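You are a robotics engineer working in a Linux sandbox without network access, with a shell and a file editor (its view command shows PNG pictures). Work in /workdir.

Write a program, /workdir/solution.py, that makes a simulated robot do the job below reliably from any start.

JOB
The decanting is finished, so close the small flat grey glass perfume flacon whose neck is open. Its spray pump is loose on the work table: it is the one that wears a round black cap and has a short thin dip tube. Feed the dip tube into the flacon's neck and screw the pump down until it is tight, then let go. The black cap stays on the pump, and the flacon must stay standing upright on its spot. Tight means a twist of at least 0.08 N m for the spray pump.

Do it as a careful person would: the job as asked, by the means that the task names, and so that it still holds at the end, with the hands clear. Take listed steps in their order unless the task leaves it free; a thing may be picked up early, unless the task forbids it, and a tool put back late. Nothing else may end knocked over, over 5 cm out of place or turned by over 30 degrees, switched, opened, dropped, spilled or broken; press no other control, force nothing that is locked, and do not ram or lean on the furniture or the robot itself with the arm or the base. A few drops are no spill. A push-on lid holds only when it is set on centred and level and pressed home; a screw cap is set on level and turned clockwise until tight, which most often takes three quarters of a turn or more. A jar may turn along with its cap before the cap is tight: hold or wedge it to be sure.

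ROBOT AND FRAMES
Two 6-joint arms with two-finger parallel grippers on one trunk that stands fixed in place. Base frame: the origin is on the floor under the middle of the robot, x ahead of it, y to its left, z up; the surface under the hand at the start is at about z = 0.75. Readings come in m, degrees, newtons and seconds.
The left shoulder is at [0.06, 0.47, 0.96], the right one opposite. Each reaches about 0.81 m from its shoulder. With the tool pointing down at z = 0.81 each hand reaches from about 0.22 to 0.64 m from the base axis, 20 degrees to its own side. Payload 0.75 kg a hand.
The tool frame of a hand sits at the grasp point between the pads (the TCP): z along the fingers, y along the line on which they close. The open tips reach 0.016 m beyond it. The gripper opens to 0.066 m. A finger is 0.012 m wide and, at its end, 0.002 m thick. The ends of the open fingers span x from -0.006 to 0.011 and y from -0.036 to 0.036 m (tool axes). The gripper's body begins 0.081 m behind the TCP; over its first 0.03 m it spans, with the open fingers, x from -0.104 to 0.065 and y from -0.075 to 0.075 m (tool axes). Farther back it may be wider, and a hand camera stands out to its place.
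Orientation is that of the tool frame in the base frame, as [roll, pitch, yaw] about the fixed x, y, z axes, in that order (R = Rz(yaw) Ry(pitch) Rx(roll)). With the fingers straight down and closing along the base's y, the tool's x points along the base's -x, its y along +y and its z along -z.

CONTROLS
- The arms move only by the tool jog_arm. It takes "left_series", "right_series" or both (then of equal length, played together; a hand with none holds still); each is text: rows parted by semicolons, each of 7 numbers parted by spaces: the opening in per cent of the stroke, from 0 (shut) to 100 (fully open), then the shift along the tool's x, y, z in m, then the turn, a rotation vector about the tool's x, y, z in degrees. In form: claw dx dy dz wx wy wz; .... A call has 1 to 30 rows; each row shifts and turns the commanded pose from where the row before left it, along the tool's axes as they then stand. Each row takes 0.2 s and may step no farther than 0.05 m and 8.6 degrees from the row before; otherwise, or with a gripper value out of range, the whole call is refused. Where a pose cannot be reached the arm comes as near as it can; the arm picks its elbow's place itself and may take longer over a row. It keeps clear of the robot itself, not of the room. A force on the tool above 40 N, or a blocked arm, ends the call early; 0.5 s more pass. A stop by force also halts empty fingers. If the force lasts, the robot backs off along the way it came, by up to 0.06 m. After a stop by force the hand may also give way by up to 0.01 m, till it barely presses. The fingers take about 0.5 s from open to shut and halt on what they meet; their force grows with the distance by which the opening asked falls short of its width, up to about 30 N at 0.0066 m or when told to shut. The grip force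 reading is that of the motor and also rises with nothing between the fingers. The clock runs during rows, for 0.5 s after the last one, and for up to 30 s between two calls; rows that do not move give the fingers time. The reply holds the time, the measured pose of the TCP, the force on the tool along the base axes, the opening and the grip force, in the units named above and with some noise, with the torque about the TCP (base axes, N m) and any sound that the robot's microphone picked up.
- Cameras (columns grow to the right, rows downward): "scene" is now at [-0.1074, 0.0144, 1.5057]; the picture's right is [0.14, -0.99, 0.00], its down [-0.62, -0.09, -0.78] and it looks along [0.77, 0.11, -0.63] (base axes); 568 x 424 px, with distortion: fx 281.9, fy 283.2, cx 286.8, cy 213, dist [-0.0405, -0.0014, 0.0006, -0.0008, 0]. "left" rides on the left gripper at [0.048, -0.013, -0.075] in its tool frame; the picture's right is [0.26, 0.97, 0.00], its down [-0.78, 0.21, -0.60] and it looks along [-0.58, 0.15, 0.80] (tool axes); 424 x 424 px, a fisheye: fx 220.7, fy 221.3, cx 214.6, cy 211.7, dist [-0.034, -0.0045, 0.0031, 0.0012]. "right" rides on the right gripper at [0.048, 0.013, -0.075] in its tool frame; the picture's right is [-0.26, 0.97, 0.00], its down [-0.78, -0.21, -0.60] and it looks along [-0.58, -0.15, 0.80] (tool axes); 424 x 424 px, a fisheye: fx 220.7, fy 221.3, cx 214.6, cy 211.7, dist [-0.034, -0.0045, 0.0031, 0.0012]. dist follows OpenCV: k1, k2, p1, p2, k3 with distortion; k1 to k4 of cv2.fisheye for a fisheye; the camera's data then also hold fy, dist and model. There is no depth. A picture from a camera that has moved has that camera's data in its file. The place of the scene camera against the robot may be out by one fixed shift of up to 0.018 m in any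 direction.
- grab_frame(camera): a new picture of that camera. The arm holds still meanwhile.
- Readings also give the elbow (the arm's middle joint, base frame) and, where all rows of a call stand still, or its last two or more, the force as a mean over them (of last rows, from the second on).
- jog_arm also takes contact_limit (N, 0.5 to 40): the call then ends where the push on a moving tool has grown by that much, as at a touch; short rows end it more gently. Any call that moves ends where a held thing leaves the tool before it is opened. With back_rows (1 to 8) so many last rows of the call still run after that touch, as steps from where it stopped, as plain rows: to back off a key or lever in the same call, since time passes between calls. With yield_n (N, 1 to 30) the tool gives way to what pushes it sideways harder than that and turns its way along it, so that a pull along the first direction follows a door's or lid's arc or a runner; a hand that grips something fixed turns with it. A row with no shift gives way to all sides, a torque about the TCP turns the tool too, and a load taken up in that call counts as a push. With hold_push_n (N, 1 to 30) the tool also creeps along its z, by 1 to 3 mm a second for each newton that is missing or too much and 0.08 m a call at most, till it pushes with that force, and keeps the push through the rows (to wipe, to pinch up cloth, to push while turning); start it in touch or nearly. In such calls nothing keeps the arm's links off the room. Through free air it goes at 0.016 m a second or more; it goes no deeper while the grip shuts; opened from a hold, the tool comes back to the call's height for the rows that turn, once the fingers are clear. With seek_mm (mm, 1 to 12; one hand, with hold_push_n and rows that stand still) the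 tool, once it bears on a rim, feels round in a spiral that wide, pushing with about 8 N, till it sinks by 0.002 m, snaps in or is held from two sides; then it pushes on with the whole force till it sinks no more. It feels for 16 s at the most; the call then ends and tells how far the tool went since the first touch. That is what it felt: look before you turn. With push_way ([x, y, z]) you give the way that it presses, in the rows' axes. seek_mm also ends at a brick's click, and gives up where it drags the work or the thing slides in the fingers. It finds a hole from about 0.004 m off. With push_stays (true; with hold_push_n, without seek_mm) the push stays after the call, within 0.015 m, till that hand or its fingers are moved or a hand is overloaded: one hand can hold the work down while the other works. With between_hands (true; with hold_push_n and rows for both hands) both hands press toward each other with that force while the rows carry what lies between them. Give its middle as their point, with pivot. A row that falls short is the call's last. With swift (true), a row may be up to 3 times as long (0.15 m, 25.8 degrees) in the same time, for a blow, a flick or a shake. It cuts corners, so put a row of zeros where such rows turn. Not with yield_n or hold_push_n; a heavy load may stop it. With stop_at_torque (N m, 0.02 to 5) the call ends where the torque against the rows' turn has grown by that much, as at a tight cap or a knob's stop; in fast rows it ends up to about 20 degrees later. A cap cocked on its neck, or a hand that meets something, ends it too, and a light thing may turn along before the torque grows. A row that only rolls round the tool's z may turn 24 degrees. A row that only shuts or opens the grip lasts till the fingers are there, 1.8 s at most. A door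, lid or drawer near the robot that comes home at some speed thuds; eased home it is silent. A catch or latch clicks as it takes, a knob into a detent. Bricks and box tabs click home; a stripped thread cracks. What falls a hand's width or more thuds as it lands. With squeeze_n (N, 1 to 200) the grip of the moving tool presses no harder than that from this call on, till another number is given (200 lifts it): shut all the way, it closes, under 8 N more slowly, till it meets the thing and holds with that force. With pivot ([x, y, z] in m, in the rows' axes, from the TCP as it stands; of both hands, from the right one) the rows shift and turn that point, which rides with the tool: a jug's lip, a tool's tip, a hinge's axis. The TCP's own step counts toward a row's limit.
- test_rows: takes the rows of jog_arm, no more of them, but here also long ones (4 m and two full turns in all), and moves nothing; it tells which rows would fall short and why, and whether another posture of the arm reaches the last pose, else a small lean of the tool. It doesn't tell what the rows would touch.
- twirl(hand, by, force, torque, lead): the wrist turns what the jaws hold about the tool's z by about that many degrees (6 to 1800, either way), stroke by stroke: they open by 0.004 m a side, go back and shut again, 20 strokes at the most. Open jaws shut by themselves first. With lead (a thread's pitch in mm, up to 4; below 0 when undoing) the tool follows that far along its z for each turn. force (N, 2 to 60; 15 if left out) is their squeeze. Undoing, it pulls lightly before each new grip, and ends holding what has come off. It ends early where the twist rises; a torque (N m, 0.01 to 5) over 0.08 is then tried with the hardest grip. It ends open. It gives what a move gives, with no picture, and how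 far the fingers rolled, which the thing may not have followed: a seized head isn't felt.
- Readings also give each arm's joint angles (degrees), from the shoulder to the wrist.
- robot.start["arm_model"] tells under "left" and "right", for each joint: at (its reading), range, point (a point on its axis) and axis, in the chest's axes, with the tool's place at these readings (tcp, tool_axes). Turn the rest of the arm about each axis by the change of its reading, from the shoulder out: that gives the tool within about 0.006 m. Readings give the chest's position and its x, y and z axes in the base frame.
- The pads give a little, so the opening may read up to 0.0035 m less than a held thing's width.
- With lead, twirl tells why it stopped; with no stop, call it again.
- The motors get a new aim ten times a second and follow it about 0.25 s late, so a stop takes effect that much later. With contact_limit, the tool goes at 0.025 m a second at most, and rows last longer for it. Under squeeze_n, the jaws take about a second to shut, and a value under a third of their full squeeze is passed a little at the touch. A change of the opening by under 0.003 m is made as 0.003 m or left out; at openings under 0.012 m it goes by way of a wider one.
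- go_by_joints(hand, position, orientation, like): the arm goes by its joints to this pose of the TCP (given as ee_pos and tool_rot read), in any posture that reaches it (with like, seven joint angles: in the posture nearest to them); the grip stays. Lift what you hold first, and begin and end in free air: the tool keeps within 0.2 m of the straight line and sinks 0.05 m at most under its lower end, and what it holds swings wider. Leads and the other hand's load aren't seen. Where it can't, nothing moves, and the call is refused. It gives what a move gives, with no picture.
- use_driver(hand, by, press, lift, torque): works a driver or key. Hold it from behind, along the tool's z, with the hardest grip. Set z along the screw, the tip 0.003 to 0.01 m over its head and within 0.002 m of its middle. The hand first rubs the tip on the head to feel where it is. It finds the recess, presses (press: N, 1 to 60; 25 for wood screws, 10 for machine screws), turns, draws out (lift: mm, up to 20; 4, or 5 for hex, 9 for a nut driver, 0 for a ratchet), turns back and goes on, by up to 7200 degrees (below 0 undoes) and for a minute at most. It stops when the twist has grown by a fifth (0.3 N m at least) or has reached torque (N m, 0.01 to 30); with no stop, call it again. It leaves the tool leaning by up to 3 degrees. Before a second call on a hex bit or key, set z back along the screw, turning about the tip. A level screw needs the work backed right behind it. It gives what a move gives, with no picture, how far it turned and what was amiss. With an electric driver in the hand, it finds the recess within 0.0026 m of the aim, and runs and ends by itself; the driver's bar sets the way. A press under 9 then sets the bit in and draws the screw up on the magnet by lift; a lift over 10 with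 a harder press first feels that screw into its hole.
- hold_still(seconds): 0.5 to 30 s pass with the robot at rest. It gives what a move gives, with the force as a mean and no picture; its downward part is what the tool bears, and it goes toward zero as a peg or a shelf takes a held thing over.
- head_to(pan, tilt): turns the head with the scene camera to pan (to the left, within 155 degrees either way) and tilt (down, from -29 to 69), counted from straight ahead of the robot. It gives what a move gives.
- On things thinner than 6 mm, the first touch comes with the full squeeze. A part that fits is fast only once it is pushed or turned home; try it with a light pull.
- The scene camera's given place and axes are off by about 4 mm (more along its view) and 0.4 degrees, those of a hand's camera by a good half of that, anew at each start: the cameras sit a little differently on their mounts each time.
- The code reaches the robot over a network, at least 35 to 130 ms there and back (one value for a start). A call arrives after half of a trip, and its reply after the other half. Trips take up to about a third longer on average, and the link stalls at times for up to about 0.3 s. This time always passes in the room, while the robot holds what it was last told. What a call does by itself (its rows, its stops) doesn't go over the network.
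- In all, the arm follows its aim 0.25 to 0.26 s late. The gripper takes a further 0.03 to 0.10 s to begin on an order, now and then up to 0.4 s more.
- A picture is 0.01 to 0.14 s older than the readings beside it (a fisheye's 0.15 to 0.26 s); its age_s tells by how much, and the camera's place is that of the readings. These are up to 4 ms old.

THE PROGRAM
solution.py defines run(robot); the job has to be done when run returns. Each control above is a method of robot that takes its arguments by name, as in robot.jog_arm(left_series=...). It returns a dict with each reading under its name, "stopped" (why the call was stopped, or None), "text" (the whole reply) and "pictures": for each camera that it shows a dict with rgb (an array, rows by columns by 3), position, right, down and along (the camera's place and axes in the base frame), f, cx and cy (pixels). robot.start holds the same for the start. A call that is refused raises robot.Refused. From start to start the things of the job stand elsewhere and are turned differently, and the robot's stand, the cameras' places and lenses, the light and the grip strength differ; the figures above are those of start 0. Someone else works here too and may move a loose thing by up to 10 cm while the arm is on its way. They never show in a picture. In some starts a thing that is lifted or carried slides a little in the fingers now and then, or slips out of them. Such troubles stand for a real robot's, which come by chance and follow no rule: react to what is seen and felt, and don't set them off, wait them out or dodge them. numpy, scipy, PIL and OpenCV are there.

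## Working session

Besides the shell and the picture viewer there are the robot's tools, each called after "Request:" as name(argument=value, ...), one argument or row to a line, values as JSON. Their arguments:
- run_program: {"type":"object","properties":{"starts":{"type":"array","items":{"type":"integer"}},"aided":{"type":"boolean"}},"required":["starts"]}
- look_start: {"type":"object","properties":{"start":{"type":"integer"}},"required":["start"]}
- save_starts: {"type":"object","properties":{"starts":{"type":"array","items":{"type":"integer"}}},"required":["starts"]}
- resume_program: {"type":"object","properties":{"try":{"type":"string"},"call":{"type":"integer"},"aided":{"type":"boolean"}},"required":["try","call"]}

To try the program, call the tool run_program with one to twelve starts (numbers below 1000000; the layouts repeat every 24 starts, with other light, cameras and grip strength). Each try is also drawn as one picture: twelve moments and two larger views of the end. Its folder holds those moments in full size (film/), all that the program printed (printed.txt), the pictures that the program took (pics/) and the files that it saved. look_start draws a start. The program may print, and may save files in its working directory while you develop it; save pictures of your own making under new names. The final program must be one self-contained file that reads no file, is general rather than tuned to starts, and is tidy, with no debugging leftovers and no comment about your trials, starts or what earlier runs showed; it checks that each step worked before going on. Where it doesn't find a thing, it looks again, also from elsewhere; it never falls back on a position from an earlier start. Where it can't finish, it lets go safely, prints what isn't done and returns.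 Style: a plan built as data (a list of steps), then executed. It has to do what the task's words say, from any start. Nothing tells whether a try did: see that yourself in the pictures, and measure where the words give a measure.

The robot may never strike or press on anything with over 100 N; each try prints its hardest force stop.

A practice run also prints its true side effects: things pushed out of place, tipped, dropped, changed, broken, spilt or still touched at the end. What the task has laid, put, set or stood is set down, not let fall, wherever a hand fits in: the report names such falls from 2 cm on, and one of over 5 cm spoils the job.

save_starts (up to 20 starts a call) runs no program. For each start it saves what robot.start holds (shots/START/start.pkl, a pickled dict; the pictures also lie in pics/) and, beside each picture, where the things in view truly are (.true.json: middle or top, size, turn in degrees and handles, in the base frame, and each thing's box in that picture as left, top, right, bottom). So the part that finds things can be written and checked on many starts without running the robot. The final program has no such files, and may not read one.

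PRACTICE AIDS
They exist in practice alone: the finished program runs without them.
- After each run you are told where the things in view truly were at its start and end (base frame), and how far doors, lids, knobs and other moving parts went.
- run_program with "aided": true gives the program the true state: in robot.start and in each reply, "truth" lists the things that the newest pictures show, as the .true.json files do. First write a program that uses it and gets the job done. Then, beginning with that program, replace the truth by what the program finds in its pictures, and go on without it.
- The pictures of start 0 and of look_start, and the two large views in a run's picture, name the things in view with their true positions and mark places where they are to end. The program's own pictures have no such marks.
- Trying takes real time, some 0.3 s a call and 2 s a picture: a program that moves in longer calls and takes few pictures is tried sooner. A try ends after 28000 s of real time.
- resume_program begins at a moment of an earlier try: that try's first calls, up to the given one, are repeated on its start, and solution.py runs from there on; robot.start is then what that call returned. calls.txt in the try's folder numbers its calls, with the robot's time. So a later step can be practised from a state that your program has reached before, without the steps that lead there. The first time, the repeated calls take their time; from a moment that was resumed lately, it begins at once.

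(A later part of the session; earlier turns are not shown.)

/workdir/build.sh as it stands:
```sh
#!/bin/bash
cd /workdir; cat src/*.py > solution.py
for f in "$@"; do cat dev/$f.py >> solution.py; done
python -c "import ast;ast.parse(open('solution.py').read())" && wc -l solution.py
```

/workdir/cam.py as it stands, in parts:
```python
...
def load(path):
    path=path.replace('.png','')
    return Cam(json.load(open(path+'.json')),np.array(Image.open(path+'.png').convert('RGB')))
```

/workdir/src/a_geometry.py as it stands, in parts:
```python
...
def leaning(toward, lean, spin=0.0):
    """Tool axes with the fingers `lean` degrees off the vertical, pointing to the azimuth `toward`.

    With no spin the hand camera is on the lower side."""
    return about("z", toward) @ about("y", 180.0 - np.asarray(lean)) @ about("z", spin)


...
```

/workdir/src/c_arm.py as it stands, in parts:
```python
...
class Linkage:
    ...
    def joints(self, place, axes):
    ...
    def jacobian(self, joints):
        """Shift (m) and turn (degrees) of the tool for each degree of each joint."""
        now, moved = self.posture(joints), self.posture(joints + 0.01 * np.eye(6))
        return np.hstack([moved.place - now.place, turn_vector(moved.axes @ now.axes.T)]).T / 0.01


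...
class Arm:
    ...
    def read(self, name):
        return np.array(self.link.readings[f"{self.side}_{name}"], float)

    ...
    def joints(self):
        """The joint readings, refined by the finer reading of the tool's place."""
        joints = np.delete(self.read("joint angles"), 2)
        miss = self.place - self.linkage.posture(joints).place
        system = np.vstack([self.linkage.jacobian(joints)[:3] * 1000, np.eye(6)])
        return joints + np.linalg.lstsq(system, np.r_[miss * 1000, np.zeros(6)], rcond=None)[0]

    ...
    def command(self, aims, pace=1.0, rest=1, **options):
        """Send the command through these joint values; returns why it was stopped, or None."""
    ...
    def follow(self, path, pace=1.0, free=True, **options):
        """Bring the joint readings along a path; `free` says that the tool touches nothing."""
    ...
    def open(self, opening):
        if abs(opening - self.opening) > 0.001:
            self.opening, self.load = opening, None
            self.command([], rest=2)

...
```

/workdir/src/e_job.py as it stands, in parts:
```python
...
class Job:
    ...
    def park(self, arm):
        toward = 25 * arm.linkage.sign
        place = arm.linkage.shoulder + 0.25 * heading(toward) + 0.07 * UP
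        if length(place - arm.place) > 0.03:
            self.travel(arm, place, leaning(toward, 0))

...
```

```bash
cd /workdir && nproc && free -g && ls runs && cat runs/022_start26/debug.txt | head -150 && cat mont.py
```

```text
2
               total        used        free      shared  buff/cache   available
Mem:               3           0           3           0           0           3
Swap:              0           0           0
003_start9
004_start9
005_start2
005_start9
006_start2
007_start10
007_start4
008_start22
009_start22
010_start22
011_start22
012_start22
013_start22
014_start22
015_start22
016_start22
017_start22
018_start1
018_start12
018_start19
020_start25
020_start26
020_start28
020_start31
021_start25
021_start26
021_start28
021_start31
022_start24
022_start25
022_start26
022_start28
022_start31
022_start47
find the flacon
== call 0 t 0
  [4 t=6] scene F[291 -74 776] y-40 t0
      search flacon 0.59/0.30 [291.3 -81.5 801.9] az -37
  [6 t=10] right C[474  20 760] y-114 t90 F[291 -74 776] y-40 t0 P[451  31 760] y-114 t90
      search flacon 0.62/0.01 [285.7 -73.9 795.4] az 137
find the pump
== call 6 t 9.9
      search pump 1.02/0.29 [470.6  12.3 761. ] az 156
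      search pump 0.49/0.26 [ 405.  -124.8  760.6] az -165
  [8 t=15] right C[474  20 760] y-114 t90 F[291 -74 776] y-40 t0 P[451  31 760] y-114 t90
      search pump 1.11/0.35 [477.5  26.8 759.3] az 153
lay the pump within reach
== call 8 t 15.2
    plan_feed_grip (np.float64(inf), 'left')
    plan_carry (np.float64(0.6), 'left', [-15, 0, 0])
  [11 t=26] left C[474  20 760] y-114 t90 F[291 -74 776] y-40 t0 P[451  31 760] y-114 t90
      search pump 1.27/0.26 [473.   20.1 753.3] az 153
      pump 1.27 moved [-0.2 -0.  -0.6] err [-1.1  0.1 -7.4] ax [-0.89  0.46  0.  ]
      search flacon 0.17/0.07 [459.5  23.  777. ] az -12
    plan_carry (np.float64(0.6), 'left', [-20, 0, 0])
    move left to [470.   21.6 821. ] miss [-0.6  0.4  0.5] F [ 4. -3.  5.] call 13
    move left to [470.   21.6 789. ] miss [ 0.  -0.8  0.3] F [ 3. -2.  5.] call 14
  [15 t=31] left C[474  20 760] y-114 t90 F[291 -74 776] y-40 t0 P[451  31 760] y-114 t90
      pump 1.32 moved [-1.8 -1.  -0.6] err [-2.9 -0.8 -8. ] ax [-0.89  0.46  0.  ]
    move left to [468.2  20.7 771.4] miss [ 0.9 -0.  -0.2] F [-16.  20.   4.] call 17
  [18 t=33] left C[474  20 760] y-114 t90 F[291 -74 776] y-40 t0 P[451  31 760] y-114 t90
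      pump 1.34 moved [-0.3 -0.   1.3] err [-3.2 -0.9 -6.8] ax [-0.89  0.46  0.  ]
    move left to [467.8  20.7 768.7] miss [ 2.6 -1.6  2.9] F [ 14. -14.  -4.] call 19
    lower True by 4.1 [471.2  18.6 767.5] [-11.  13.   7.] call 25
    press 0 [471.2  18.6 767.5] F [ 4. -5. -2.]
  [27 t=41] left C[474  20 760] y-114 t90 F[291 -74 776] y-40 t0 P[451  31 760] y-114 t90
      pump 1.29 moved [-0.5 -0.3 -0.5] err [-3.7 -1.1 -7.3] ax [-0.89  0.46  0.  ]
    shut ('left', 0.0201, array([0.4706, 0.0189, 0.7671]), array([ 5.5, -5.6,  0.3]))
    move left to [470.6  18.9 842.1] miss [-3.3  3.4 -9.9] F [ 10. -11.  -6.] call 29
  [30 t=44] left C[469  22 826] y-115 t91 F[291 -74 776] y-40 t0 P[447  33 826] y-115 t91
      pump 1.02 moved [-0.5 -1.2  0.1] err [-3.2 -0.4 -8.4] ax [-0.88  0.47  0.03]
      pump 1.06 moved [-0.4 -1.5  0.1] err [-3.1 -0.7 -8.4] ax [-0.88  0.47  0.05]
  [33 t=57] left C[423  -3 849] y-178 t90 F[291 -74 776] y-40 t0 P[422  22 849] y-178 t90
      pump 1.09 moved [-0.3 -0.3 -0. ] err [-1.3  2.9 -9.1] ax [0.03 1.   0.03]
      pump 1.10 moved [-0.4 -0.4 -0.1] err [-1.4  2.8 -9.2] ax [0.04 1.   0.05]
    move left to [421.7  -0.7 787.7] miss [ 3.8 -3.1  6.9] F [ 5. -4.  4.] call 34
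    lower True by -9.5 [429.9  -9.6 804.1] [ 10. -13.  -8.] call 37
    press 0 [432.  -11.3 807.9] F [-3.  5. -4.]
    move left to [434.4 -12.3 885.5] miss [ 3.5 -3.   4.4] F [-0.  0. -9.] call 41
  [42 t=66] left C[443  17 760] y-178 t90 F[291 -74 776] y-40 t0 P[442  42 760] y-178 t90
      search pump 1.15/0.30 [447.4  19.4 751.2] az 90
      pump 1.25 moved [-0.   0.2 -0.6] err [ 4.4  2.6 -9.4] ax [0.01 1.   0.  ]
    plan_feed_grip (np.float64(0.0), 'right')
take the pump by its cap
== call 42 t 66.4
    plan_feed_grip (np.float64(0.0), 'right')
  [45 t=76] right C[443  17 760] y-178 t90 F[291 -74 776] y-40 t0 P[442  42 760] y-178 t90
      search pump 1.22/0.32 [446.2  16.1 767.3] az 90
      pump 1.23 moved [-0.  -0.   0.7] err [ 3.2 -0.9  8. ] ax [0. 1. 0.]
      search flacon 0.21/0.06 [448.5  28.5 777.6] az 81
    plan_feed_grip (np.float64(0.0), 'right')
    move right to [446.1   9.9 835. ] miss [-0.9 -1.4 -7.4] F [18. 17. -6.] call 47
    move right to [446.1   9.9 803. ] miss [ 0.2 -0.3  0.6] F [-3. -1.  4.] call 49
  [50 t=81] right C[443  17 760] y-178 t90 F[291 -74 776] y-40 t0 P[442  42 760] y-178 t90
      pump 1.22 moved [ 1.4 -1.4 -1.9] err [ 4.6 -2.3  6.1] ax [0.01 1.   0.  ]
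    move right to [447.5   8.5 784.2] miss [-0.4 -0.7 -0.6] F [-15. -13.   5.] call 53
  [54 t=84] right C[443  17 760] y-178 t90 F[291 -74 776] y-40 t0 P[442  42 760] y-178 t90
      pump 1.32 moved [ 1.5 -0.7  0.2] err [ 6.1 -3.   6.3] ax [0.01 1.   0.  ]
    move right to [449.    7.8 780.4] miss [-0.4  0.4  0.6] F [-0. -0.  4.] call 55
    lower True by 10.7 [450.3   8.8 770.3] [-6. -5. 10.] call 62
    press 0 [450.3   8.7 770.4] F [12. 10.  3.]
  [64 t=93] right C[443  17 760] y-178 t90 F[291 -74 776] y-40 t0 P[442  42 760] y-178 t90
      pump 0.97 moved [ 0.6  0.9 -5.4] err [ 6.7 -2.1  0.9] ax [0.01 1.   0.  ]
    shut ('right', 0.0202, array([0.4484, 0.0086, 0.7702]), array([8.4, 8.3, 0.7]))
    move right to [448.4   8.6 845.2] miss [ -3.3  -2.8 -13.4] F [ 0.  0. -9.] call 66
  [67 t=96] right C[440  13 822] y177 t89 F[291 -74 776] y-40 t0 P[440  38 822] y177 t89
      pump 0.86 moved [ 0.5 -0.5 -0.1] err [ 5.5 -1.7  0.1] ax [0.03 1.   0.  ]
      pump 0.96 moved [ 0.4 -0.9 -0.2] err [ 5.4 -2.1  0.1] ax [0.06 0.99 0.14]
hold the pump over the neck
== call 67 t 96.0
    plan_feed (np.int64(130), array([ 0.335, -0.008,  0.823]), array([-0.43, -0.75, -0.5 ]), array([-0.25, -0.43,  0.87]))
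  [72 t=113] left C[ 310 -115  873] y-33 t5 F[291 -74 776] y-40 t0 P[ 309 -113  848] y-33 t5
      search flacon 0.48/0.00 [286.  -74.2 793.6] az 139
      flacon 0.50 moved [0.9 1.9 1.1] err [-4.1  1.7 -7.3] ax [-0.01  0.05  1.  ]
  [73 t=113] right C[ 310 -115  873] y-33 t5 F[291 -74 776] y-40 t0 P[ 309 -113  848] y-33 t5
      search flacon 0.41/0.00 [290.7 -51.4 798.1] az 146
      flacon 0.66 moved [  8.1 -16.6  11.4] err [7.8 6.  7.6] ax [ 0.   -0.04  1.  ]
    move right to [305.7 -75.7 878.3] miss [ 1.1 -1.6  0.2] F [-10.  -8.   6.] call 74
  [75 t=114] right C[294 -74 867] y-33 t5 F[291 -74 776] y-40 t0 P[293 -72 842] y-33 t5
      flacon 0.75 moved [-0.6 -3.7  0.6] err [7.2 2.3 8.2] ax [ 0.01 -0.03  1.  ]
  [76 t=114] left C[294 -74 867] y-33 t5 F[291 -74 776] y-40 t0 P[293 -72 842] y-33 t5
      pump 0.85 moved [ 0.3 -1.   1.6] err [-5.1  2.8 -6.1] ax [-0.05  0.04 -1.  ]
feed the tube into the neck
== call 76 t 114.1
  [77 t=114] right C[294 -74 867] y-33 t5 F[291 -74 776] y-40 t0 P[293 -72 842] y-33 t5
      flacon 0.76 moved [-0.3 -0.2  0.1] err [6.9 2.1 8.3] ax [ 0.01 -0.03  1.  ]
      pump 1.00 moved [-0.5 -0.2 -1.8] err [5.4 4.1 6.1] ax [ 0.01  0.01 -1.  ]
      pump 1.01 moved [-0.6 -0.3 -1.8] err [5.3 4.1 6.1] ax [ 0.01  0.01 -1.  ]
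  [78 t=114] left C[294 -74 867] y-33 t5 F[291 -74 776] y-40 t0 P[293 -72 842] y-33 t5
      flacon 0.49 moved [-0.2  0.3 -0.1] err [-4.3  2.  -7.4] ax [-0.01  0.05  1.  ]
      pump 0.86 moved [ 0.1  0.2 -0.6] err [-5.   3.  -6.7] ax [-0.05  0.04 -1.  ]
    sight_mouth way [ -3.8  -0.1 -63.8] tube [-0.058  0.076 -0.995] TRUE [ -3.   0. -65.] [-0.04  0.08 -1.  ] t5
    move right to [302.7 -77.1 871.6] miss [ 0.5 -0.1  0.4] F [10.  7. -8.] call 80
  [81 t=117] right C[292 -75 860] y-33 t1 F[291 -74 776] y-40 t0 P[292 -75 835] y-33 t1
      flacon 0.78 moved [-0.5 -0.4 -0.1] err [6.3 1.7 8.2] ax [ 0.01 -0.03  1.  ]
      pump 1.01 moved [-0.6 -0.4 -1.6] err [4.  4.8 5.8] ax [ 0.06 -0.07 -1.  ]
      pump 0.99 moved [-0.6 -0.5 -1.6] err [3.9 4.7 5.8] ax [ 0.07 -0.07 -1.  ]
  [82 t=117] left C[292 -75 860] y-33 t1 F[291 -74 776] y-40 t0 P[292 -75 835] y-33 t1
      flacon 0.47 moved [-0.3  0.5 -0.3] err [-4.6  2.5 -7.7] ax [-0.01  0.05  1.  ]
      pump 0.85 moved [-0.7 -0.1  1.5] err [-6.3  2.6 -6.1] ax [ 0.   -0.03 -1.  ]
    sight_mouth way [ -1.4   1.2 -57.9] tube [-0.     0.011 -1.   ] TRUE [ -1.   1. -58.] [ 0.  0. -1.] t1
    move right to [301.8 -76.5 868.9] miss [1.2 0.7 1. ] F [-11.  -8.   4.] call 87
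  [88 t=122] right C[291 -73 859] y-33 t1 F[291 -74 776] y-40 t0 P[292 -73 833] y-33 t1
      flacon 0.76 moved [ 0.3 -0.1 -0.4] err [6.7 1.6 7.8] ax [ 0.01 -0.03  1.  ]
      pump 1.02 moved [-0.5 -0.4 -1.4] err [4.8 4.2 4.9] ax [ 0.07 -0.06 -1.  ]
      pump 1.01 moved [-0.6 -0.5 -1.4] err [4.7 4.1 4.9] ax [ 0.07 -0.06 -1.  ]
  [89 t=122] left C[291 -73 859] y-33 t1 F[291 -74 776] y-40 t0 P[292 -73 833] y-33 t1
      flacon 0.50 moved [ 0.   0.1 -0.1] err [-4.5  2.6 -7.8] ax [-0.01  0.05  1.  ]
      pump 0.86 moved [ 0. -0.  0.] err [-5.4  1.9 -7.2] ax [ 0.   -0.03 -1.  ]
    sight_mouth way [ -1.    0.1 -56.3] tube [ 0.002  0.018 -1.   ] TRUE [  0.  -1. -57.] [ 0.04  0.   -1.  ] t1
    move right to [301.9 -76.6 868.2] miss [-0.5 -0.3 -0.2] F [3. 3. 4.] call 90
  [91 t=123] right C[289 -75 857] y-33 t1 F[291 -74 776] y-40 t0 P[290 -75 832] y-33 t1
      flacon 0.75 moved [-0.3 -0.4 -0.3] err [6.4 1.2 7.5] ax [ 0.01 -0.03  1.  ]
      pump 0.91 moved [-0.9 -0.6 -1.2] err [4.8 4.9 5.2] ax [ 0.07 -0.06 -1.  ]
      pump 0.93 moved [-0.9 -0.6 -1.2] err [4.8 4.8 5.3] ax [ 0.07 -0.06 -1.  ]
  [92 t=123] left C[289 -75 857] y-33 t1 F[291 -74 776] y-40 t0 P[290 -75 831] y-33 t1
      flacon 0.48 moved [ 0.1 -0.1  0. ] err [-4.5  2.5 -7.8] ax [-0.01  0.05  1.  ]
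      pump 0.92 moved [-0.2  0.   0.3] err [-5.3  2.9 -6.7] ax [ 0.   -0.03 -1.  ]
    sight_mouth way [  0.7   1.  -55.1] tube [ 0.003  0.023 -1.   ] TRUE [  2.   1. -55.] [ 0.04  0.   -1.  ] t1
    move right to [302.  -76.8 849.9] miss [0.3 0.5 1.7] F [-2. -1.  5.] call 93
sink the pump onto the neck
== call 93 t 124.5
  [94 t=124] right C[290 -74 840] y-33 t1 F[291 -74 776] y-40 t0 P[290 -74 815] y-33 t1
      flacon 0.70 moved [ 1.   0.3 -0.7] err [7.4 1.6 6.8] ax [ 0.01 -0.03  1.  ]
      pump 0.90 moved [-0.7 -0.5 -1.7] err [4.9 4.6 5.4] ax [ 0.07 -0.05 -1.  ]
      pump 0.83 moved [ 2.1  1.3 -1.6] err [7.7 6.4 5.5] ax [-0.04 -0.12 -0.99]
  [95 t=124] left C[290 -74 840] y-33 t1 F[291 -74 776] y-40 t0 P[290 -74 815] y-33 t1
      flacon 0.48 moved [-0.4 -0.   0.3] err [-4.8  2.5 -7.5] ax [-0.01  0.05  1.  ]
      pump 0.69 moved [ 0.5 -0.3 -0.2] err [-4.9  2.4 -6.3] ax [-0.01 -0.01 -1.  ]
    sight_mouth way [  0.4   1.2 -38.3] tube [-0.002  0.045 -0.999] TRUE [  1.   0. -38.] [ 0.  0. -1.] t1
    move right to [302.8 -76.1 840.3] miss [ 0.4 -0.   0.5] F [-11.  -8.   4.] call 100
    lower True by 7.3 [303.1 -75.6 833.5] [-0.  1.  5.] call 105
    move right to [303.1 -75.6 836. ] miss [ 0.  -0.4 -2. ] F [ 12.   8. -10.] call 106
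    move right to [304.2 -76.1 836. ] miss [-0.4 -1.   0.8] F [ 2.  2. -7.] call 111
    lower True by 9.9 [304.1 -76.8 826.9] [-10.  -7.   7.] call 123
leave the pump on the neck
== call 123 t 151.8
    press 0 [303.3 -76.5 826.2] F [-5. -4. -2.]
    move right to [314.6 -89.2 897.7] miss [ 1.5 -0.1 -1.2] F [ 1.  2. -9.] call 127
look
== call 127 t 156.8
  [128 t=157] left C[291 -74 811] y-33 t0 F[291 -74 776] y-40 t0 P[291 -74 786] y-33 t0
import sys,glob
from PIL import Image
def mont(files,cols=3,scale=1.0,out='m.png',crop=None):
    ims=[Image.open(f).convert('RGB') if isinstance(f,str) else Image.fromarray(f) for f in files]
    if crop: ims=[i.crop(crop) for i in ims]
    ims=[i.resize((int(i.width*scale),int(i.height*scale)),Image.LANCZOS) for i in ims]
    w=max(i.width for i in ims);h=max(i.height for i in ims)
    W=Image.new('RGB',(w*min(cols,len(ims)),h*((len(ims)+cols-1)//cols)))
    for k,i in enumerate(ims): W.paste(i,(w*(k%cols),h*(k//cols)))
    W.save(out)
if __name__=='__main__':
    mont(sys.argv[3:],int(sys.argv[1]),float(sys.argv[2]))
```

```bash
cd /workdir && python t_v.py
```

```text
022_start31 81 [(np.float64(4.2), np.float64(4.0)), (np.float64(-1.6), np.float64(-2.1)), (np.float64(0.0), np.float64(1.7))]
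022_start47 83 [(np.float64(-2.6), np.float64(-4.0)), (np.float64(-0.7), np.float64(-4.2)), (np.float64(0.0), np.float64(-4.3))]
022_start25 90 [(np.float64(-1.5), np.float64(-5.0)), (np.float64(-1.1), np.float64(-4.5)), (np.float64(0.0), np.float64(-3.1))]
022_start25 91 [(np.float64(1.1), np.float64(3.6)), (np.float64(-5.6), np.float64(-7.0)), (np.float64(0.0), np.float64(1.6))]
022_start25 110 [(np.float64(-1.3), np.float64(-3.9)), (np.float64(-4.3), np.float64(-5.2)), (np.float64(0.0), np.float64(-2.1))]
022_start28 87 [(np.float64(0.2), np.float64(-1.3)), (np.float64(-0.0), np.float64(-1.7)), (np.float64(0.0), np.float64(-2.0))]
022_start28 88 [(np.float64(-0.2), np.float64(-2.8)), (np.float64(-0.8), np.float64(-3.4)), (np.float64(0.0), np.float64(-3.1))]
021_start28 72 [(np.float64(0.6), np.float64(-7.3)), (np.float64(2.3), np.float64(-4.5)), (np.float64(0.0), np.float64(-8.7))]
021_start26 61 [(np.float64(-0.1), np.float64(-1.6)), (np.float64(-1.1), np.float64(-2.9)), (np.float64(0.0), np.float64(-2.2))]
022_start26 95 [(np.float64(0.6), np.float64(0.4)), (np.float64(0.8), np.float64(0.4)), (np.float64(0.0), np.float64(-1.2))]
022_start26 95 [(np.float64(0.6), np.float64(0.4)), (np.float64(0.8), np.float64(0.4)), (np.float64(0.0), np.float64(-1.2))]
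021_start25 56 [(np.float64(-0.9), np.float64(-4.7)), (np.float64(-4.4), np.float64(-1.6)), (np.float64(0.0), np.float64(-3.2))]
```

View /workdir/m.png

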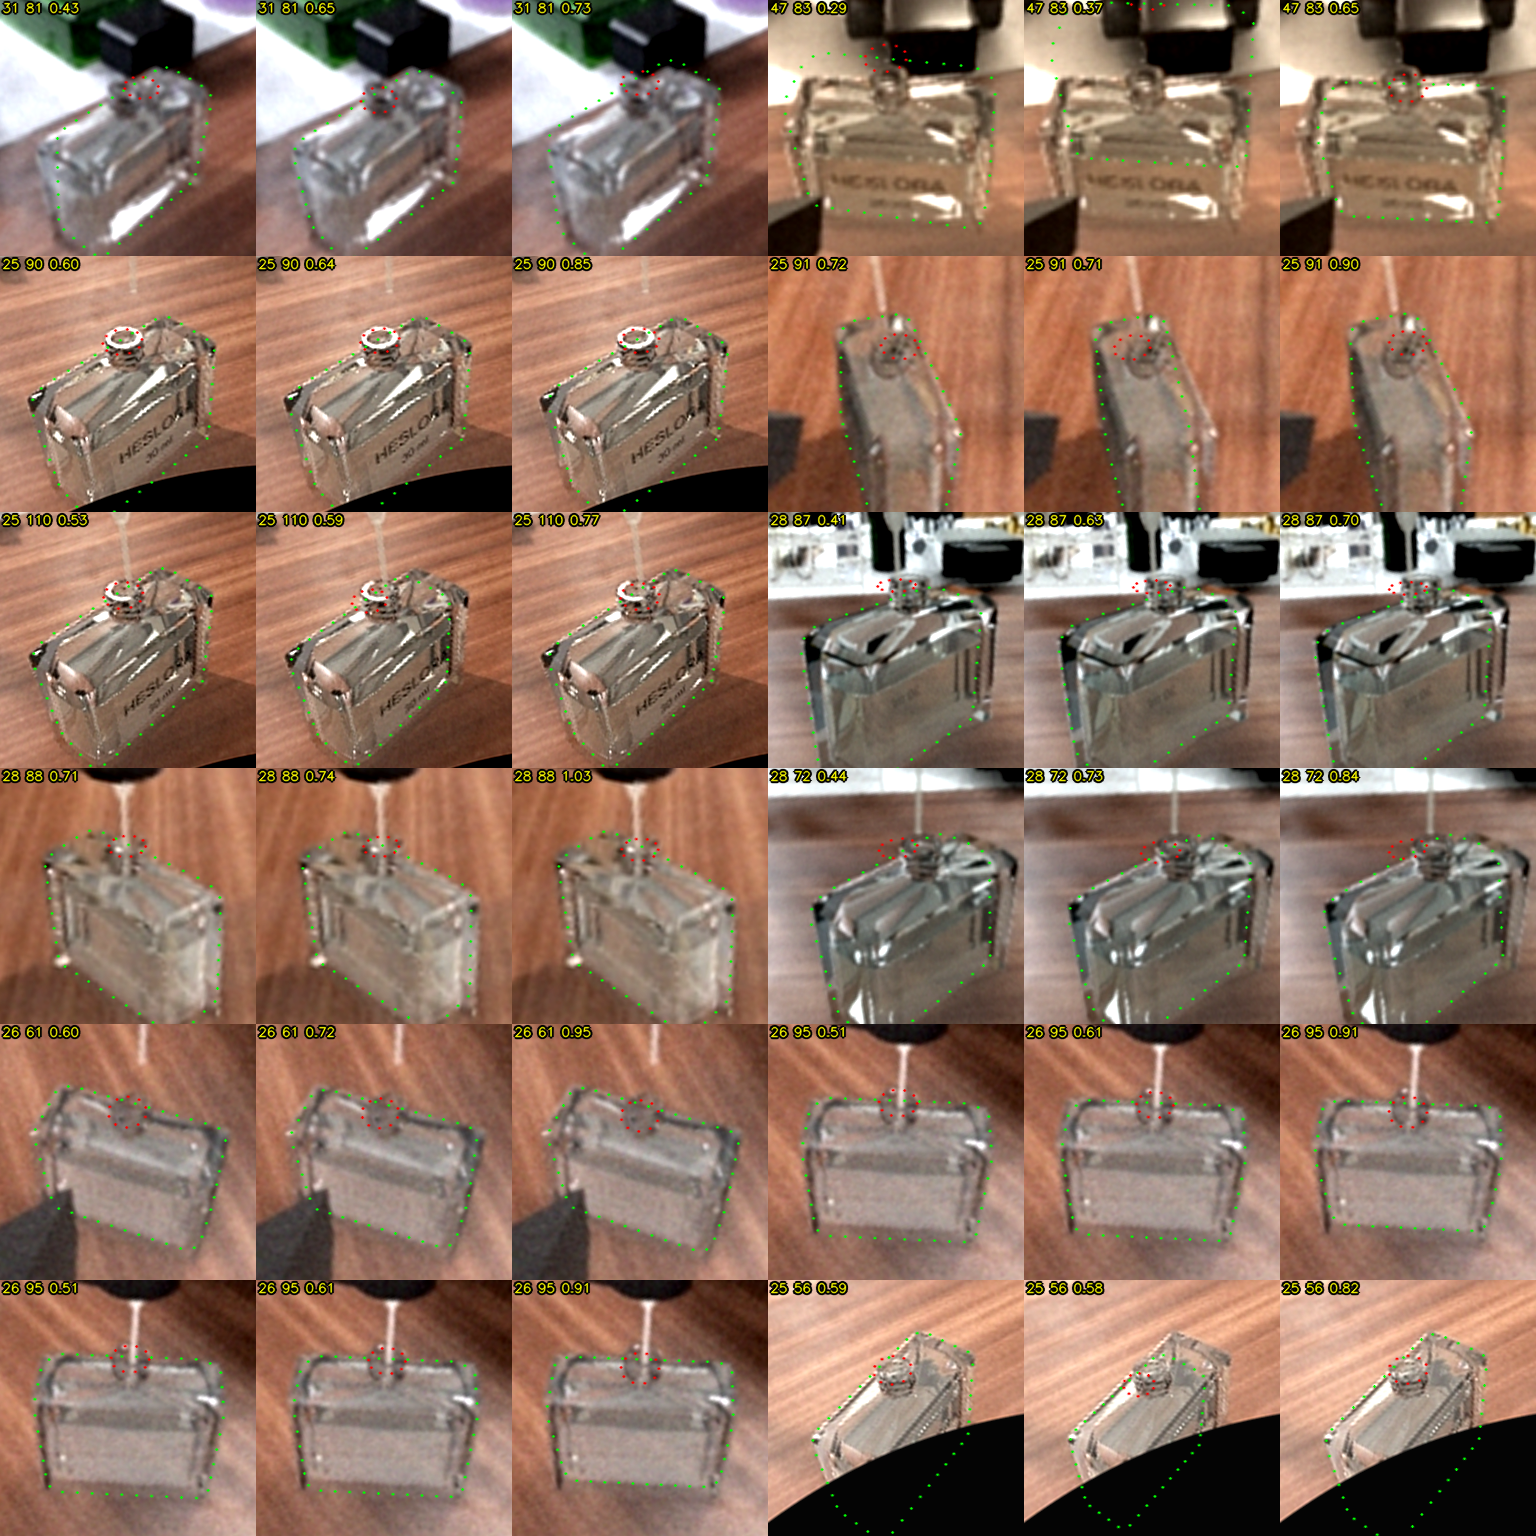

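```bash
cd /workdir && ls runs/022_start26 && sed -n 30,42p runs/022_start26/calls.txt | cut -c1-600; cat runs/022_start26/printed.txt | head; cat dev/exp1.py | head -50; cat dev/base.py | head -50
```

```text
calls.txt
debug.txt
film
film.png
log.pkl
pics
printed.txt
solution.py
30 43.7 s grab_frame
31 50.7 s jog_arm
32 56.6 s jog_arm
33 56.7 s grab_frame
34 58.3 s jog_arm
35 59.5 s jog_arm
36 60.4 s jog_arm
37 61.8 s jog_arm
38 62.7 s jog_arm
39 63.7 s jog_arm
40 64.8 s jog_arm
41 66.4 s jog_arm
42 66.4 s grab_frame
  [128 t=157] left C[291 -74 811] y-33 t0 F[291 -74 776] y-40 t0 P[291 -74 786] y-33 t0

def see_pump(H,c,a,wide=True):
    V=View(H.look()); R=frame(a,V.c.p-c); p=c
    if wide: p,R,s=fit(pump_score,V,p,R,np.diag([.008,.008,.004,.5,.5,5]),np.diag([.02,.02,.01,3,3,20]),widths=(8,8,6,6,4,4))
    p,R,s=fit(pump_score,V,p,R,np.diag([.002,.002,.003,2,2,3]),np.diag([.02,.02,.01,4,4,20]))
    print(' pump',p,R[:,2],np.round(s,2),'tool',(H.R.T@(p-H.p)*1000).round(1),H.R.T@R[:,2]); return p,R[:,2]
def show(st):
    for n in ('small perfume flacon','round flacon cap','spray pump'):
        t=truth(st,n); print('    T',n[:14],t and (t['centre'],t['yaw'],t['tilt']),end='')
    print()
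def pick(H,c,a,alpha,deep):
    for k,h in enumerate((0.045,0.018,0)):
        R=lean(np.degrees(np.arctan2(a[1],a[0])),alpha,True); p=c-R[:,2]*deep+UP*h
        if k==0: H.swing(p+UP*0.03,R)
        H.to(p,R,tol=0.0015 if h else 0.001)
        c,a=see_pump(H,c,a,k==0)
    r=H.grip(0,squeeze_n=20); print('grip',H.get('gripper_width'),H.get('grip_force'))
    H.to(H.p+UP*0.025); c,a=see_pump(H,c+UP*0.025,a,False); show(H.st)
    return H.R.T@(c-H.p),H.R.T@a
def run(robot):
    st={'r':robot.start,'truth':robot.start['truth']}; L=Arm(robot,'left',st); A=Arm(robot,'right',st)
    F=np.array(truth(st,'small perfume flacon')['centre']); yaw=truth(st,'small perfume flacon')['yaw']; P=np.array(truth(st,'round flacon cap')['centre'])
    H=L; H.claw=70
    g,ga=pick(H,P,hd(156),-14,0.009)
    H.to(H.p+[-0.02,0.12,0]); Q=np.array([0.35,0.19,0.761]); R=H.R
    H.to(Q-R@g+UP*0.012,R)
    for i in range(7):
        H.to(H.p-UP*0.003,free=False); print('down',H.p+H.R@g,H.get('ft_force'),H.qc-H.q)
        if H.get('ft_force')[2]>11: break
    c=H.p+H.R@g; a=H.R@ga
    H.grip(0.045,still=2); H.to(H.p+UP*0.04); c,a=see_pump(H,c,a); show(st)
    g,ga=pick(H,c,a,28,0.009)
    H.to(H.p+UP*0.07)
    az=-50; t=np.degrees(np.arctan2(ga[0],ga[2])); R=lean(az,t); N=F+UP*0.026; print('lean',t)
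    A.swing(N+UP*0.03-hd(45)*0.075,lean(45,35))
    H.swing(N+UP*0.065-R@g,R)
    for h in (0.060,0.053,0.053,0.046,0.038,0.030,0.022,0.016):
        A.look(); show(st)
        c=np.array(truth(st,'round flacon cap')['centre']); m=np.array(truth(st,'spray pump')['centre']); N=np.array(truth(st,'small perfume flacon')['centre'])+UP*0.026
        tip=c+(m-c)*min(0.047,c[2]-N[2])/0.025
        d=N-tip; d[2]=N[2]+h-c[2]; print('h',h,d*1000)
        H.to(H.p+d,R,tol=0.001); print(H.get('ft_force'))
    A.look(); see_pump(H,H.p+H.R@g,H.R@ga,False); show(st)
    print('t',st['r']['time'])
    pickle.dump((g,ga),open('g.pkl','wb'))
import numpy as np, cv2, pickle
from scipy.spatial.transform import Rotation as Rot
from scipy.optimize import least_squares
np.set_printoptions(precision=4,suppress=True,linewidth=160)
UP=np.array([0,0,1.])
def Rm(rpy): return Rot.from_euler('xyz',rpy,degrees=True).as_matrix()
def rpy(R): return Rot.from_matrix(R).as_euler('xyz',degrees=True)
def rv(v): return Rot.from_rotvec(v,degrees=True).as_matrix()
def lg(R): return Rot.from_matrix(R).as_rotvec(degrees=True)
def unit(v): v=np.array(v,float); return v/np.linalg.norm(v)
def hd(a): return np.array([np.cos(np.radians(a)),np.sin(np.radians(a)),0])
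def frame(z,y):
    z=unit(z); y=unit(np.array(y,float)-z*(np.array(y,float)@z))
    return np.column_stack([np.cross(y,z),y,z])
def lean(az,t,flip=False):
    "fingers point towards azimuth az, t degrees off the vertical; camera below unless flip"
    z=hd(az)*np.sin(np.radians(t))-UP*np.cos(np.radians(t))
    return frame(z,hd(az+90)*(-1 if flip else 1))
def truth(state,name):
    for t in state['truth']:
        if t['name']==name: return t
class Cam:
    def __init__(s,d,rgb=None):
        s.d=d; s.p=np.array(d['position'],float)
        R=np.column_stack([d['right'],d['down'],d['along']]); u,_,v=np.linalg.svd(R); s.R=u@v
        s.rgb=rgb if rgb is not None else d.get('rgb'); s.fish=d['model']=='fisheye'
        s.K=np.array([[d['f'],0,d['cx']],[0,d['fy'],d['cy']],[0,0,1]]); s.D=np.array(d['dist'],float)
    def proj(s,P):
        P=np.asarray(P,float); c=(P-s.p)@s.R; x,y,z=c[...,0],c[...,1],c[...,2]; k=s.D
        if s.fish:
            r=np.hypot(x,y)+1e-12; t=np.arctan2(r,z); t2=t*t
            g=t*(1+t2*(k[0]+t2*(k[1]+t2*(k[2]+t2*k[3]))))/r; u,v=x*g,y*g
        else:
            x=x/z;y=y/z;r2=x*x+y*y;g=1+r2*(k[0]+r2*(k[1]+r2*k[4]))
            u=x*g+2*k[2]*x*y+k[3]*(r2+2*x*x); v=y*g+k[2]*(r2+2*y*y)+2*k[3]*x*y
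        return np.stack([u*s.K[0,0]+s.K[0,2],v*s.K[1,1]+s.K[1,2]],-1)
    def ray(s,uv):
        uv=np.asarray(uv,float); sh=uv.shape[:-1]; q=uv.reshape(-1,2)
        if s.fish:
            x=(q[:,0]-s.K[0,2])/s.K[0,0]; y=(q[:,1]-s.K[1,2])/s.K[1,1]; r=np.hypot(x,y)+1e-12; t=r.copy(); k=s.D
            for _ in range(8):
                t2=t*t; t=r/(1+t2*(k[0]+t2*(k[1]+t2*(k[2]+t2*k[3]))))
            d=np.column_stack([x/r*np.sin(t),y/r*np.sin(t),np.cos(t)])
        else:
            n=cv2.undistortPoints(q[:,None],s.K,s.D)[:,0]; d=np.column_stack([n,np.ones(len(n))]); d/=np.linalg.norm(d,axis=1)[:,None]
        return (d@s.R.T).reshape(*sh,3)
    def plane(s,uv,z):
        d=s.ray(uv); return s.p+d*((z-s.p[2])/d[...,2])[...,None]
```

```bash
cd /workdir && cat > dev/exp_joint.py <<'EOF'

import pickle
def run(robot):
    job = Job(robot); arm = job.arms[0]; job.park(job.arms[1]); rec = []
    def note(tag):
        rec.append(dict(tag=tag, aim=arm.aim.copy(), q=arm.joints, raw=np.delete(arm.read("joint angles"), 2), F=arm.read("ft_force"), T=arm.read("ft_torque"), J=arm.linkage.jacobian(arm.joints)))
    note('start')
    for k, (place, axes) in enumerate([([0.30, 0.20, 0.90], leaning(-50, 20)), ([0.42, 0.02, 0.88], leaning(-50, 25)), ([0.42, -0.05, 0.88], leaning(-60, 55))]):
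        arm.follow([arm.linkage.joints(np.array(place), axes)]); note('go%d' % k)
        step = np.array([0.05, 0.25, 0.1, 0.06, 0.06, 0.08])
        for s, n in ((1, 12), (-1, 16), (1, 14)):
            for i in range(n):
                arm.command([arm.aim + s * step]); note('s%d' % k)
        for s, m in ((-1, 16), (1, 16), (-1, 10), (-1, 3), (-1, 1), (1, 10), (1, 2), (1, 1)):
            arm.command([arm.aim + s * m * step], pace=0.6); note('b%d' % k)
        arm.command([], rest=8); note('rest%d' % k)
    pickle.dump(rec, open('rec.pkl', 'wb'))
EOF
./build.sh exp_joint
```

```text
1136 solution.py
```

Request:
run_program(
  starts=[26],
  aided=true,
)

```text
start 26: the program ran to its end; ended at 163 s after 157 calls; force stops 0; side effects: none; picture: runs/023_start26/film.png
truly, at the start (base frame, m): small perfume flacon middle [0.291, -0.074, 0.776], turned -40.0 degrees; toner cap middle [0.601, -0.264, 0.918], turned 178.0 degrees; toner bottle middle [0.601, -0.264, 0.835], turned 178.0 degrees; flacon cap middle [0.579, -0.179, 0.764], turned 93.0 degrees; sample cap middle [0.633, -0.239, 0.815], turned 90.0 degrees; round flacon cap middle [0.474, 0.02, 0.76], turned -114.0 degrees; flacon cap middle [0.583, -0.071, 0.764], turned 84.0 degrees; white-capped sample tube middle [0.633, -0.239, 0.781], turned 90.0 degrees; green perfume flacon middle [0.631, -0.176, 0.764], turned 93.0 degrees; dropper cap middle [0.647, 0.0, 0.806], turned 125.0 degrees; black perfume flacon middle [0.636, -0.077, 0.764], turned 84.0 degrees; test tube middle [0.596, 0.067, 0.832], turned 90.0 degrees; test tube middle [0.598, 0.092, 0.832], turned 90.0 degrees; lettered box lid middle [0.472, -0.504, 0.778], turned 91.0 degrees; dropper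 bottle middle [0.647, 0.0, 0.785], turned 125.0 degrees; dropper cap middle [0.666, 0.035, 0.804], turned 120.0 degrees
truly, at the end (base frame, m): small perfume flacon middle [0.291, -0.074, 0.776], turned -40.0 degrees; round flacon cap middle [0.474, 0.02, 0.76], turned -114.0 degrees; flacon cap middle [0.583, -0.071, 0.764], turned 84.0 degrees; test tube middle [0.596, 0.067, 0.832], turned 90.0 degrees; flacon cap middle [0.579, -0.179, 0.764], turned 93.0 degrees; test tube middle [0.598, 0.092, 0.832], turned 90.0 degrees; dropper cap middle [0.647, 0.0, 0.806], turned 125.0 degrees; black perfume flacon middle [0.636, -0.077, 0.764], turned 84.0 degrees; dropper bottle middle [0.647, 0.0, 0.785], turned 125.0 degrees; test tube middle [0.6, 0.117, 0.832], turned 90.0 degrees; test tube rack middle [0.613, 0.104, 0.786], turned 86.0 degrees; dropper cap middle [0.666, 0.035, 0.804], turned 120.0 degrees; test tube middle [0.602, 0.142, 0.832], turned 90.0 degrees; green perfume flacon middle [0.631, -0.176, 0.764], turned 93.0 degrees; dropper bottle middle [0.666, 0.035, 0.783], turned 120.0 degrees; toner bottle middle [0.601, -0.264, 0.835], turned 178.0 degrees
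```

```bash
cd /workdir && cat > t_j.py <<'EOF'
import pickle,numpy as np,sys
np.set_printoptions(precision=2,suppress=True,linewidth=190)
R=pickle.load(open(sys.argv[1],'rb'))
prev=None
for r in R:
    J=r['J']; tau=np.degrees(J[:3]).T@r['F']+J[3:].T@r['T']; r['tau']=tau
    if prev is not None and r['tag'][-1] in sys.argv[2]: print(r['tag'],'dq',r['q']-prev['q'],'lead',r['aim']-r['q'],'tau',tau)
    prev=r
for k in '012':
    S=[r for r in R if r['tag']=='s'+k]; L=np.array([r['aim']-r['q'] for r in S]); T=np.array([r['tau'] for r in S])
    print(k,S[0]['q'])
    for j in range(6):
        a,b=np.polyfit(T[:,j],L[:,j],1); print('  j',j,'kp %.2f sag %.2f res %.3f'%(1/a,b,np.std(L[:,j]-a*T[:,j]-b)),'tau range %.2f %.2f'%(T[:,j].min(),T[:,j].max()))
EOF
python t_j.py runs/023_start26/rec.pkl 1
```

```text
go1 dq [  3.71  34.81 -48.57  -4.2    7.71   6.2 ] lead [ 0.01  0.69 -0.78  0.24  0.17 -0.29] tau [-0.28  1.16  5.38  0.02  3.15 -0.  ]
s1 dq [-0.    0.44 -0.46  0.3   0.45  0.1 ] lead [ 0.06  0.5  -0.22 -0.   -0.21 -0.31] tau [-0.24  1.3   5.62 -0.08  3.28 -0.03]
s1 dq [-0.    0.05  0.02 -0.   -0.27  0.  ] lead [ 0.11  0.7  -0.15  0.06  0.12 -0.23] tau [-0.33 -2.73 -2.1  -0.13 -0.43 -0.01]
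s1 dq [ 0.04  0.42  0.01 -0.01  0.2   0.1 ] lead [ 0.12  0.53 -0.05  0.13 -0.02 -0.25] tau [-0.39 -0.28  2.43  0.01  1.53  0.05]
s1 dq [ 0.05  0.34 -0.02  0.21 -0.02  0.  ] lead [ 0.12  0.44  0.06 -0.02  0.06 -0.17] tau [-0.18 -1.32  1.2  -0.15  1.19 -0.09]
s1 dq [ 0.02  0.24  0.01  0.4   0.32 -0.5 ] lead [ 0.15  0.44  0.15 -0.36 -0.2   0.41] tau [-0.3   0.53  4.07  0.    2.44  0.03]
s1 dq [ 0.12  0.13  0.12 -0.2  -0.29  0.3 ] lead [ 0.09  0.57  0.13 -0.11  0.15  0.19] tau [-0.2  -3.06 -2.67  0.01 -0.72  0.04]
s1 dq [ 0.06  0.21  0.12 -0.01 -0.09  0.1 ] lead [ 0.08  0.61  0.12 -0.04  0.3   0.17] tau [-0.18 -3.03 -2.26  0.03 -0.78  0.04]
s1 dq [ 0.09  0.26  0.07 -0.1   0.19  0.1 ] lead [0.04 0.59 0.14 0.13 0.17 0.15] tau [ 0.17 -2.01  0.16  0.09  0.46  0.03]
s1 dq [ 0.03  0.5  -0.02  0.21  0.09  0.2 ] lead [ 0.06  0.34  0.26 -0.02  0.14  0.03] tau [ 0.27 -1.65  0.26 -0.04  0.49 -0.05]
s1 dq [ 0.06  0.27  0.08 -0.01  0.26  0.1 ] lead [ 0.04  0.31  0.28  0.05 -0.06  0.01] tau [-0.32 -2.12 -1.24  0.05 -0.27  0.06]
s1 dq [ 0.02  0.1  -0.01  0.2  -0.    0.  ] lead [ 0.08  0.47  0.39 -0.1   0.    0.09] tau [-0.24 -3.21 -2.38 -0.22 -0.47 -0.1 ]
s1 dq [ 0.06  0.18  0.05 -0.09 -0.05  0.1 ] lead [0.07 0.54 0.44 0.05 0.12 0.07] tau [-0.73 -2.44 -1.59 -0.11 -0.6   0.04]
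s1 dq [ 0.   -0.02  0.09 -0.12  0.47  0.2 ] lead [ 0.01  0.31  0.24  0.11 -0.41 -0.21] tau [-0.3  -2.46 -2.39  0.01 -0.69  0.06]
s1 dq [ 0.03 -0.01  0.05 -0.29 -0.21  0.2 ] lead [-0.06  0.07  0.1   0.35 -0.26 -0.49] tau [-0.68 -1.63 -0.92 -0.09  0.07  0.04]
s1 dq [ 0.01  0.09 -0.05  0.1  -0.46 -0.4 ] lead [-0.12 -0.27  0.05  0.18  0.14 -0.17] tau [ 0.08 -1.59 -2.05 -0.12 -0.7  -0.07]
s1 dq [-0.02  0.01 -0.01  0.1  -0.01 -0.1 ] lead [-0.16 -0.53 -0.04  0.03  0.09 -0.15] tau [ 0.24  0.74  1.1  -0.04  0.53 -0.08]
s1 dq [-0.02 -0.07 -0.38 -0.    0.53  0.  ] lead [-0.19 -0.71  0.24 -0.03 -0.5  -0.23] tau [ 0.75  2.64  4.36  0.11  2.05 -0.05]
s1 dq [-0.12  0.04 -0.15  0.02 -0.28 -0.1 ] lead [-0.12 -1.    0.29 -0.11 -0.29 -0.21] tau [ 0.82  0.63 -1.03  0.19 -0.67 -0.01]
s1 dq [-0.1  -0.06  0.01 -0.02 -0.01  0.  ] lead [-0.06 -1.2   0.18 -0.14 -0.34 -0.29] tau [0.38 2.75 2.54 0.1  0.98 0.01]
s1 dq [ 0.04 -0.01 -0.03 -0.19 -0.12 -0.1 ] lead [-0.15 -1.44  0.11 -0.01 -0.28 -0.27] tau [ 0.89  1.15 -0.59  0.12 -0.52 -0.06]
s1 dq [-0.05  0.02 -0.03  0.11 -0.32  0.  ] lead [-0.15 -1.71  0.04 -0.18 -0.02 -0.35] tau [-0.12  1.38 -0.87  0.11 -0.79  0.09]
s1 dq [-0.2  -0.06  0.02  0.1   0.03 -0.8 ] lead [ 0.   -1.9  -0.08 -0.34 -0.11  0.37] tau [ 0.22  2.93  0.38 -0.05 -0.52 -0.04]
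s1 dq [-0.14 -0.09 -0.1   0.19  0.1  -0.3 ] lead [ 0.09 -2.06 -0.09 -0.59 -0.27  0.59] tau [ 0.75  3.04 -0.4   0.08 -0.99 -0.06]
s1 dq [-0.   -0.23 -0.13 -0.2  -0.04 -0.1 ] lead [ 0.05 -2.08 -0.06 -0.45 -0.29  0.61] tau [0.07 4.16 2.55 0.13 0.55 0.06]
s1 dq [-0.01 -0.2  -0.14 -0.5   0.07  0.7 ] lead [ 0.   -2.14 -0.02 -0.01 -0.42 -0.17] tau [ 0.07  2.64  0.19  0.06 -0.48  0.01]
s1 dq [ 0.01 -0.11 -0.16 -0.3  -0.04  0.  ] lead [-0.06 -2.28  0.04  0.23 -0.44 -0.25] tau [-0.35  4.36  1.74  0.07 -0.02  0.07]
s1 dq [ 0.   -0.25 -0.12  0.   -0.33  0.  ] lead [-0.11 -2.28  0.05  0.17 -0.18 -0.33] tau [ 0.55  3.88  0.28  0.03 -0.7  -0.07]
s1 dq [-0.05 -0.05 -0.41  0.11  0.28 -0.1 ] lead [-0.11 -2.48  0.36 -0.   -0.51 -0.31] tau [ 0.41  3.68  1.29  0.04 -0.31 -0.04]
s1 dq [ 0.   -0.05  0.04  0.   -0.26 -0.1 ] lead [-0.06 -2.18  0.43  0.05 -0.19 -0.13] tau [ 0.13  1.22 -3.66 -0.07 -2.64 -0.06]
s1 dq [-0.03 -0.02  0.09  0.29 -0.03 -0.1 ] lead [ 0.02 -1.91  0.44 -0.18 -0.1   0.05] tau [ 0.42  0.12 -5.01 -0.02 -3.27 -0.03]
s1 dq [-0.01 -0.02  0.09 -0.   -0.    0.  ] lead [ 0.08 -1.63  0.45 -0.12 -0.04  0.13] tau [ 0.07  0.07 -4.02  0.   -2.64  0.  ]
s1 dq [ 0.02 -0.08  0.13  0.    0.34  0.  ] lead [ 0.11 -1.3   0.42 -0.06 -0.32  0.21] tau [-0.44  1.88  0.7  -0.14 -0.26 -0.02]
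s1 dq [-0.03 -0.    0.47 -0.01 -0.42  0.  ] lead [ 0.19 -1.05  0.05  0.01  0.16  0.29] tau [-0.3  -0.78 -4.35 -0.15 -2.55 -0.05]
s1 dq [ 0.1  -0.05  0.05 -0.    0.05  0.  ] lead [ 0.14 -0.75  0.1   0.07  0.16  0.37] tau [-0.33 -0.4  -3.27 -0.08 -2.17 -0.02]
s1 dq [ 0.01  0.04 -0.02  0.4   0.27  0.1 ] lead [ 0.18 -0.54  0.22 -0.28 -0.05  0.35] tau [-0.15  0.44  0.27 -0.08 -0.15 -0.03]
s1 dq [0.01 0.   0.01 0.   0.   0.  ] lead [ 0.22 -0.29  0.32 -0.22  0.01  0.43] tau [ 0.08  0.02  0.64 -0.12  0.27 -0.12]
s1 dq [ 0.05  0.01  0.23  0.01 -0.18  0.  ] lead [ 0.23 -0.05  0.19 -0.17  0.25  0.51] tau [ 0.21 -2.38 -3.37 -0.06 -1.4  -0.06]
s1 dq [ 0.09  0.02 -0.03 -0.    0.37  0.6 ] lead [ 0.19  0.18  0.32 -0.11 -0.06 -0.01] tau [ 0.37  0.4   2.74  0.04  1.57 -0.08]
s1 dq [ 0.06  0.14  0.01  0.09 -0.01  0.  ] lead [ 0.18  0.29  0.42 -0.14  0.01  0.07] tau [ 0.   -0.99  0.94 -0.11  0.87 -0.06]
s1 dq [0.03 0.36 0.03 0.01 0.13 0.1 ] lead [ 0.2   0.18  0.49 -0.08 -0.07  0.05] tau [-0.68 -0.24  2.22 -0.08  1.4   0.02]
s1 dq [ 0.14  0.02  0.35 -0.11 -0.34  0.3 ] lead [ 0.11  0.41  0.24  0.09  0.33 -0.17] tau [-0.82 -3.13 -2.88 -0.12 -0.86  0.08]
s1 dq [ 0.02  0.31 -0.03  0.01  0.28  0.  ] lead [ 0.14  0.35  0.36  0.15  0.11 -0.09] tau [-0.48 -2.34 -1.14 -0.03 -0.05  0.05]
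b1 dq [-0.41 -1.56 -1.19 -0.8  -0.3  -1.1 ] lead [-0.25 -2.09 -0.05 -0.01 -0.54 -0.27] tau [0.28 3.9  1.39 0.19 0.   0.07]
b1 dq [0.48 1.47 1.   0.72 0.21 1.  ] lead [0.07 0.44 0.55 0.23 0.21 0.01] tau [-0.48 -3.23 -2.51 -0.26 -0.82 -0.1 ]
b1 dq [-0.17 -0.04 -0.05 -0.32 -0.05 -0.6 ] lead [-0.27 -2.01 -0.41 -0.05 -0.34 -0.19] tau [0.59 4.54 2.21 0.27 0.42 0.07]
b1 dq [-0.19 -0.76 -0.35 -0.1  -0.25 -0.3 ] lead [-0.22 -2.   -0.36 -0.14 -0.28 -0.13] tau [0.19 4.25 1.98 0.16 0.38 0.07]
b1 dq [-0.11 -0.36 -0.14 -0.   -0.21 -0.2 ] lead [-0.16 -1.89 -0.32 -0.19 -0.13 -0.01] tau [ 0.12  3.75  0.61 -0.09 -0.42 -0.08]
b1 dq [0.21 0.51 0.01 0.4  0.4  0.8 ] lead [ 0.13  0.1   0.67  0.01  0.07 -0.01] tau [-0.15 -1.82 -0.05 -0.16  0.27 -0.08]
b1 dq [0.09 0.42 0.06 0.2  0.03 0.1 ] lead [ 0.14  0.18  0.81 -0.07  0.15  0.05] tau [-0.03 -3.18 -2.19 -0.13 -0.75 -0.08]
b1 dq [ 0.16  0.1   0.39  0.01 -0.01  0.3 ] lead [ 0.03  0.33  0.52 -0.03  0.22 -0.17] tau [-0.75 -2.82 -1.57 -0.16 -0.34  0.01]
rest1 dq [ 0.05  0.03  0.09 -0.11 -0.02  0.  ] lead [-0.02  0.3   0.44  0.08  0.24 -0.17] tau [-0.05 -2.06 -0.93  0.05 -0.12  0.02]
0 [ 47.87  -1.54 127.28   1.72  34.5   -3.4 ]
  j 0 kp -13.35 sag -0.02 res 0.117 tau range -0.79 0.55
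  j 1 kp -2.62 sag -0.07 res 0.319 tau range -2.31 3.78
  j 2 kp -6.46 sag -0.14 res 0.223 tau range -3.90 2.92
  j 3 kp -21.17 sag -0.26 res 0.173 tau range -0.20 0.15
  j 4 kp -24.73 sag 0.16 res 0.151 tau range -2.06 0.41
  j 5 kp -2.29 sag 0.17 res 0.245 tau range -0.11 0.09
1 [51.81 33.72 79.73 -1.4  42.64  3.2 ]
  j 0 kp -7.94 sag 0.04 res 0.101 tau range -0.82 0.89
  j 1 kp -2.53 sag -0.55 res 0.589 tau range -3.21 4.36
  j 2 kp -50.52 sag 0.17 res 0.177 tau range -5.01 5.62
  j 3 kp -2.79 sag -0.05 res 0.177 tau range -0.22 0.19
  j 4 kp -27.22 sag -0.09 res 0.216 tau range -3.27 3.28
  j 5 kp -1.16 sag -0.00 res 0.276 tau range -0.12 0.09
2 [ 53.7   36.25  88.53  91.2    5.   -94.7 ]
  j 0 kp -21.28 sag -0.04 res 0.077 tau range -0.92 1.36
  j 1 kp -2.31 sag -0.43 res 0.395 tau range -2.32 3.88
  j 2 kp -3.58 sag 0.34 res 0.195 tau range -1.41 1.50
  j 3 kp -0.31 sag 0.57 res 1.856 tau range -0.11 0.12
  j 4 kp -4.20 sag 0.06 res 0.177 tau range -0.51 0.28
  j 5 kp 0.70 sag -0.56 res 1.875 tau range -0.12 0.10
```

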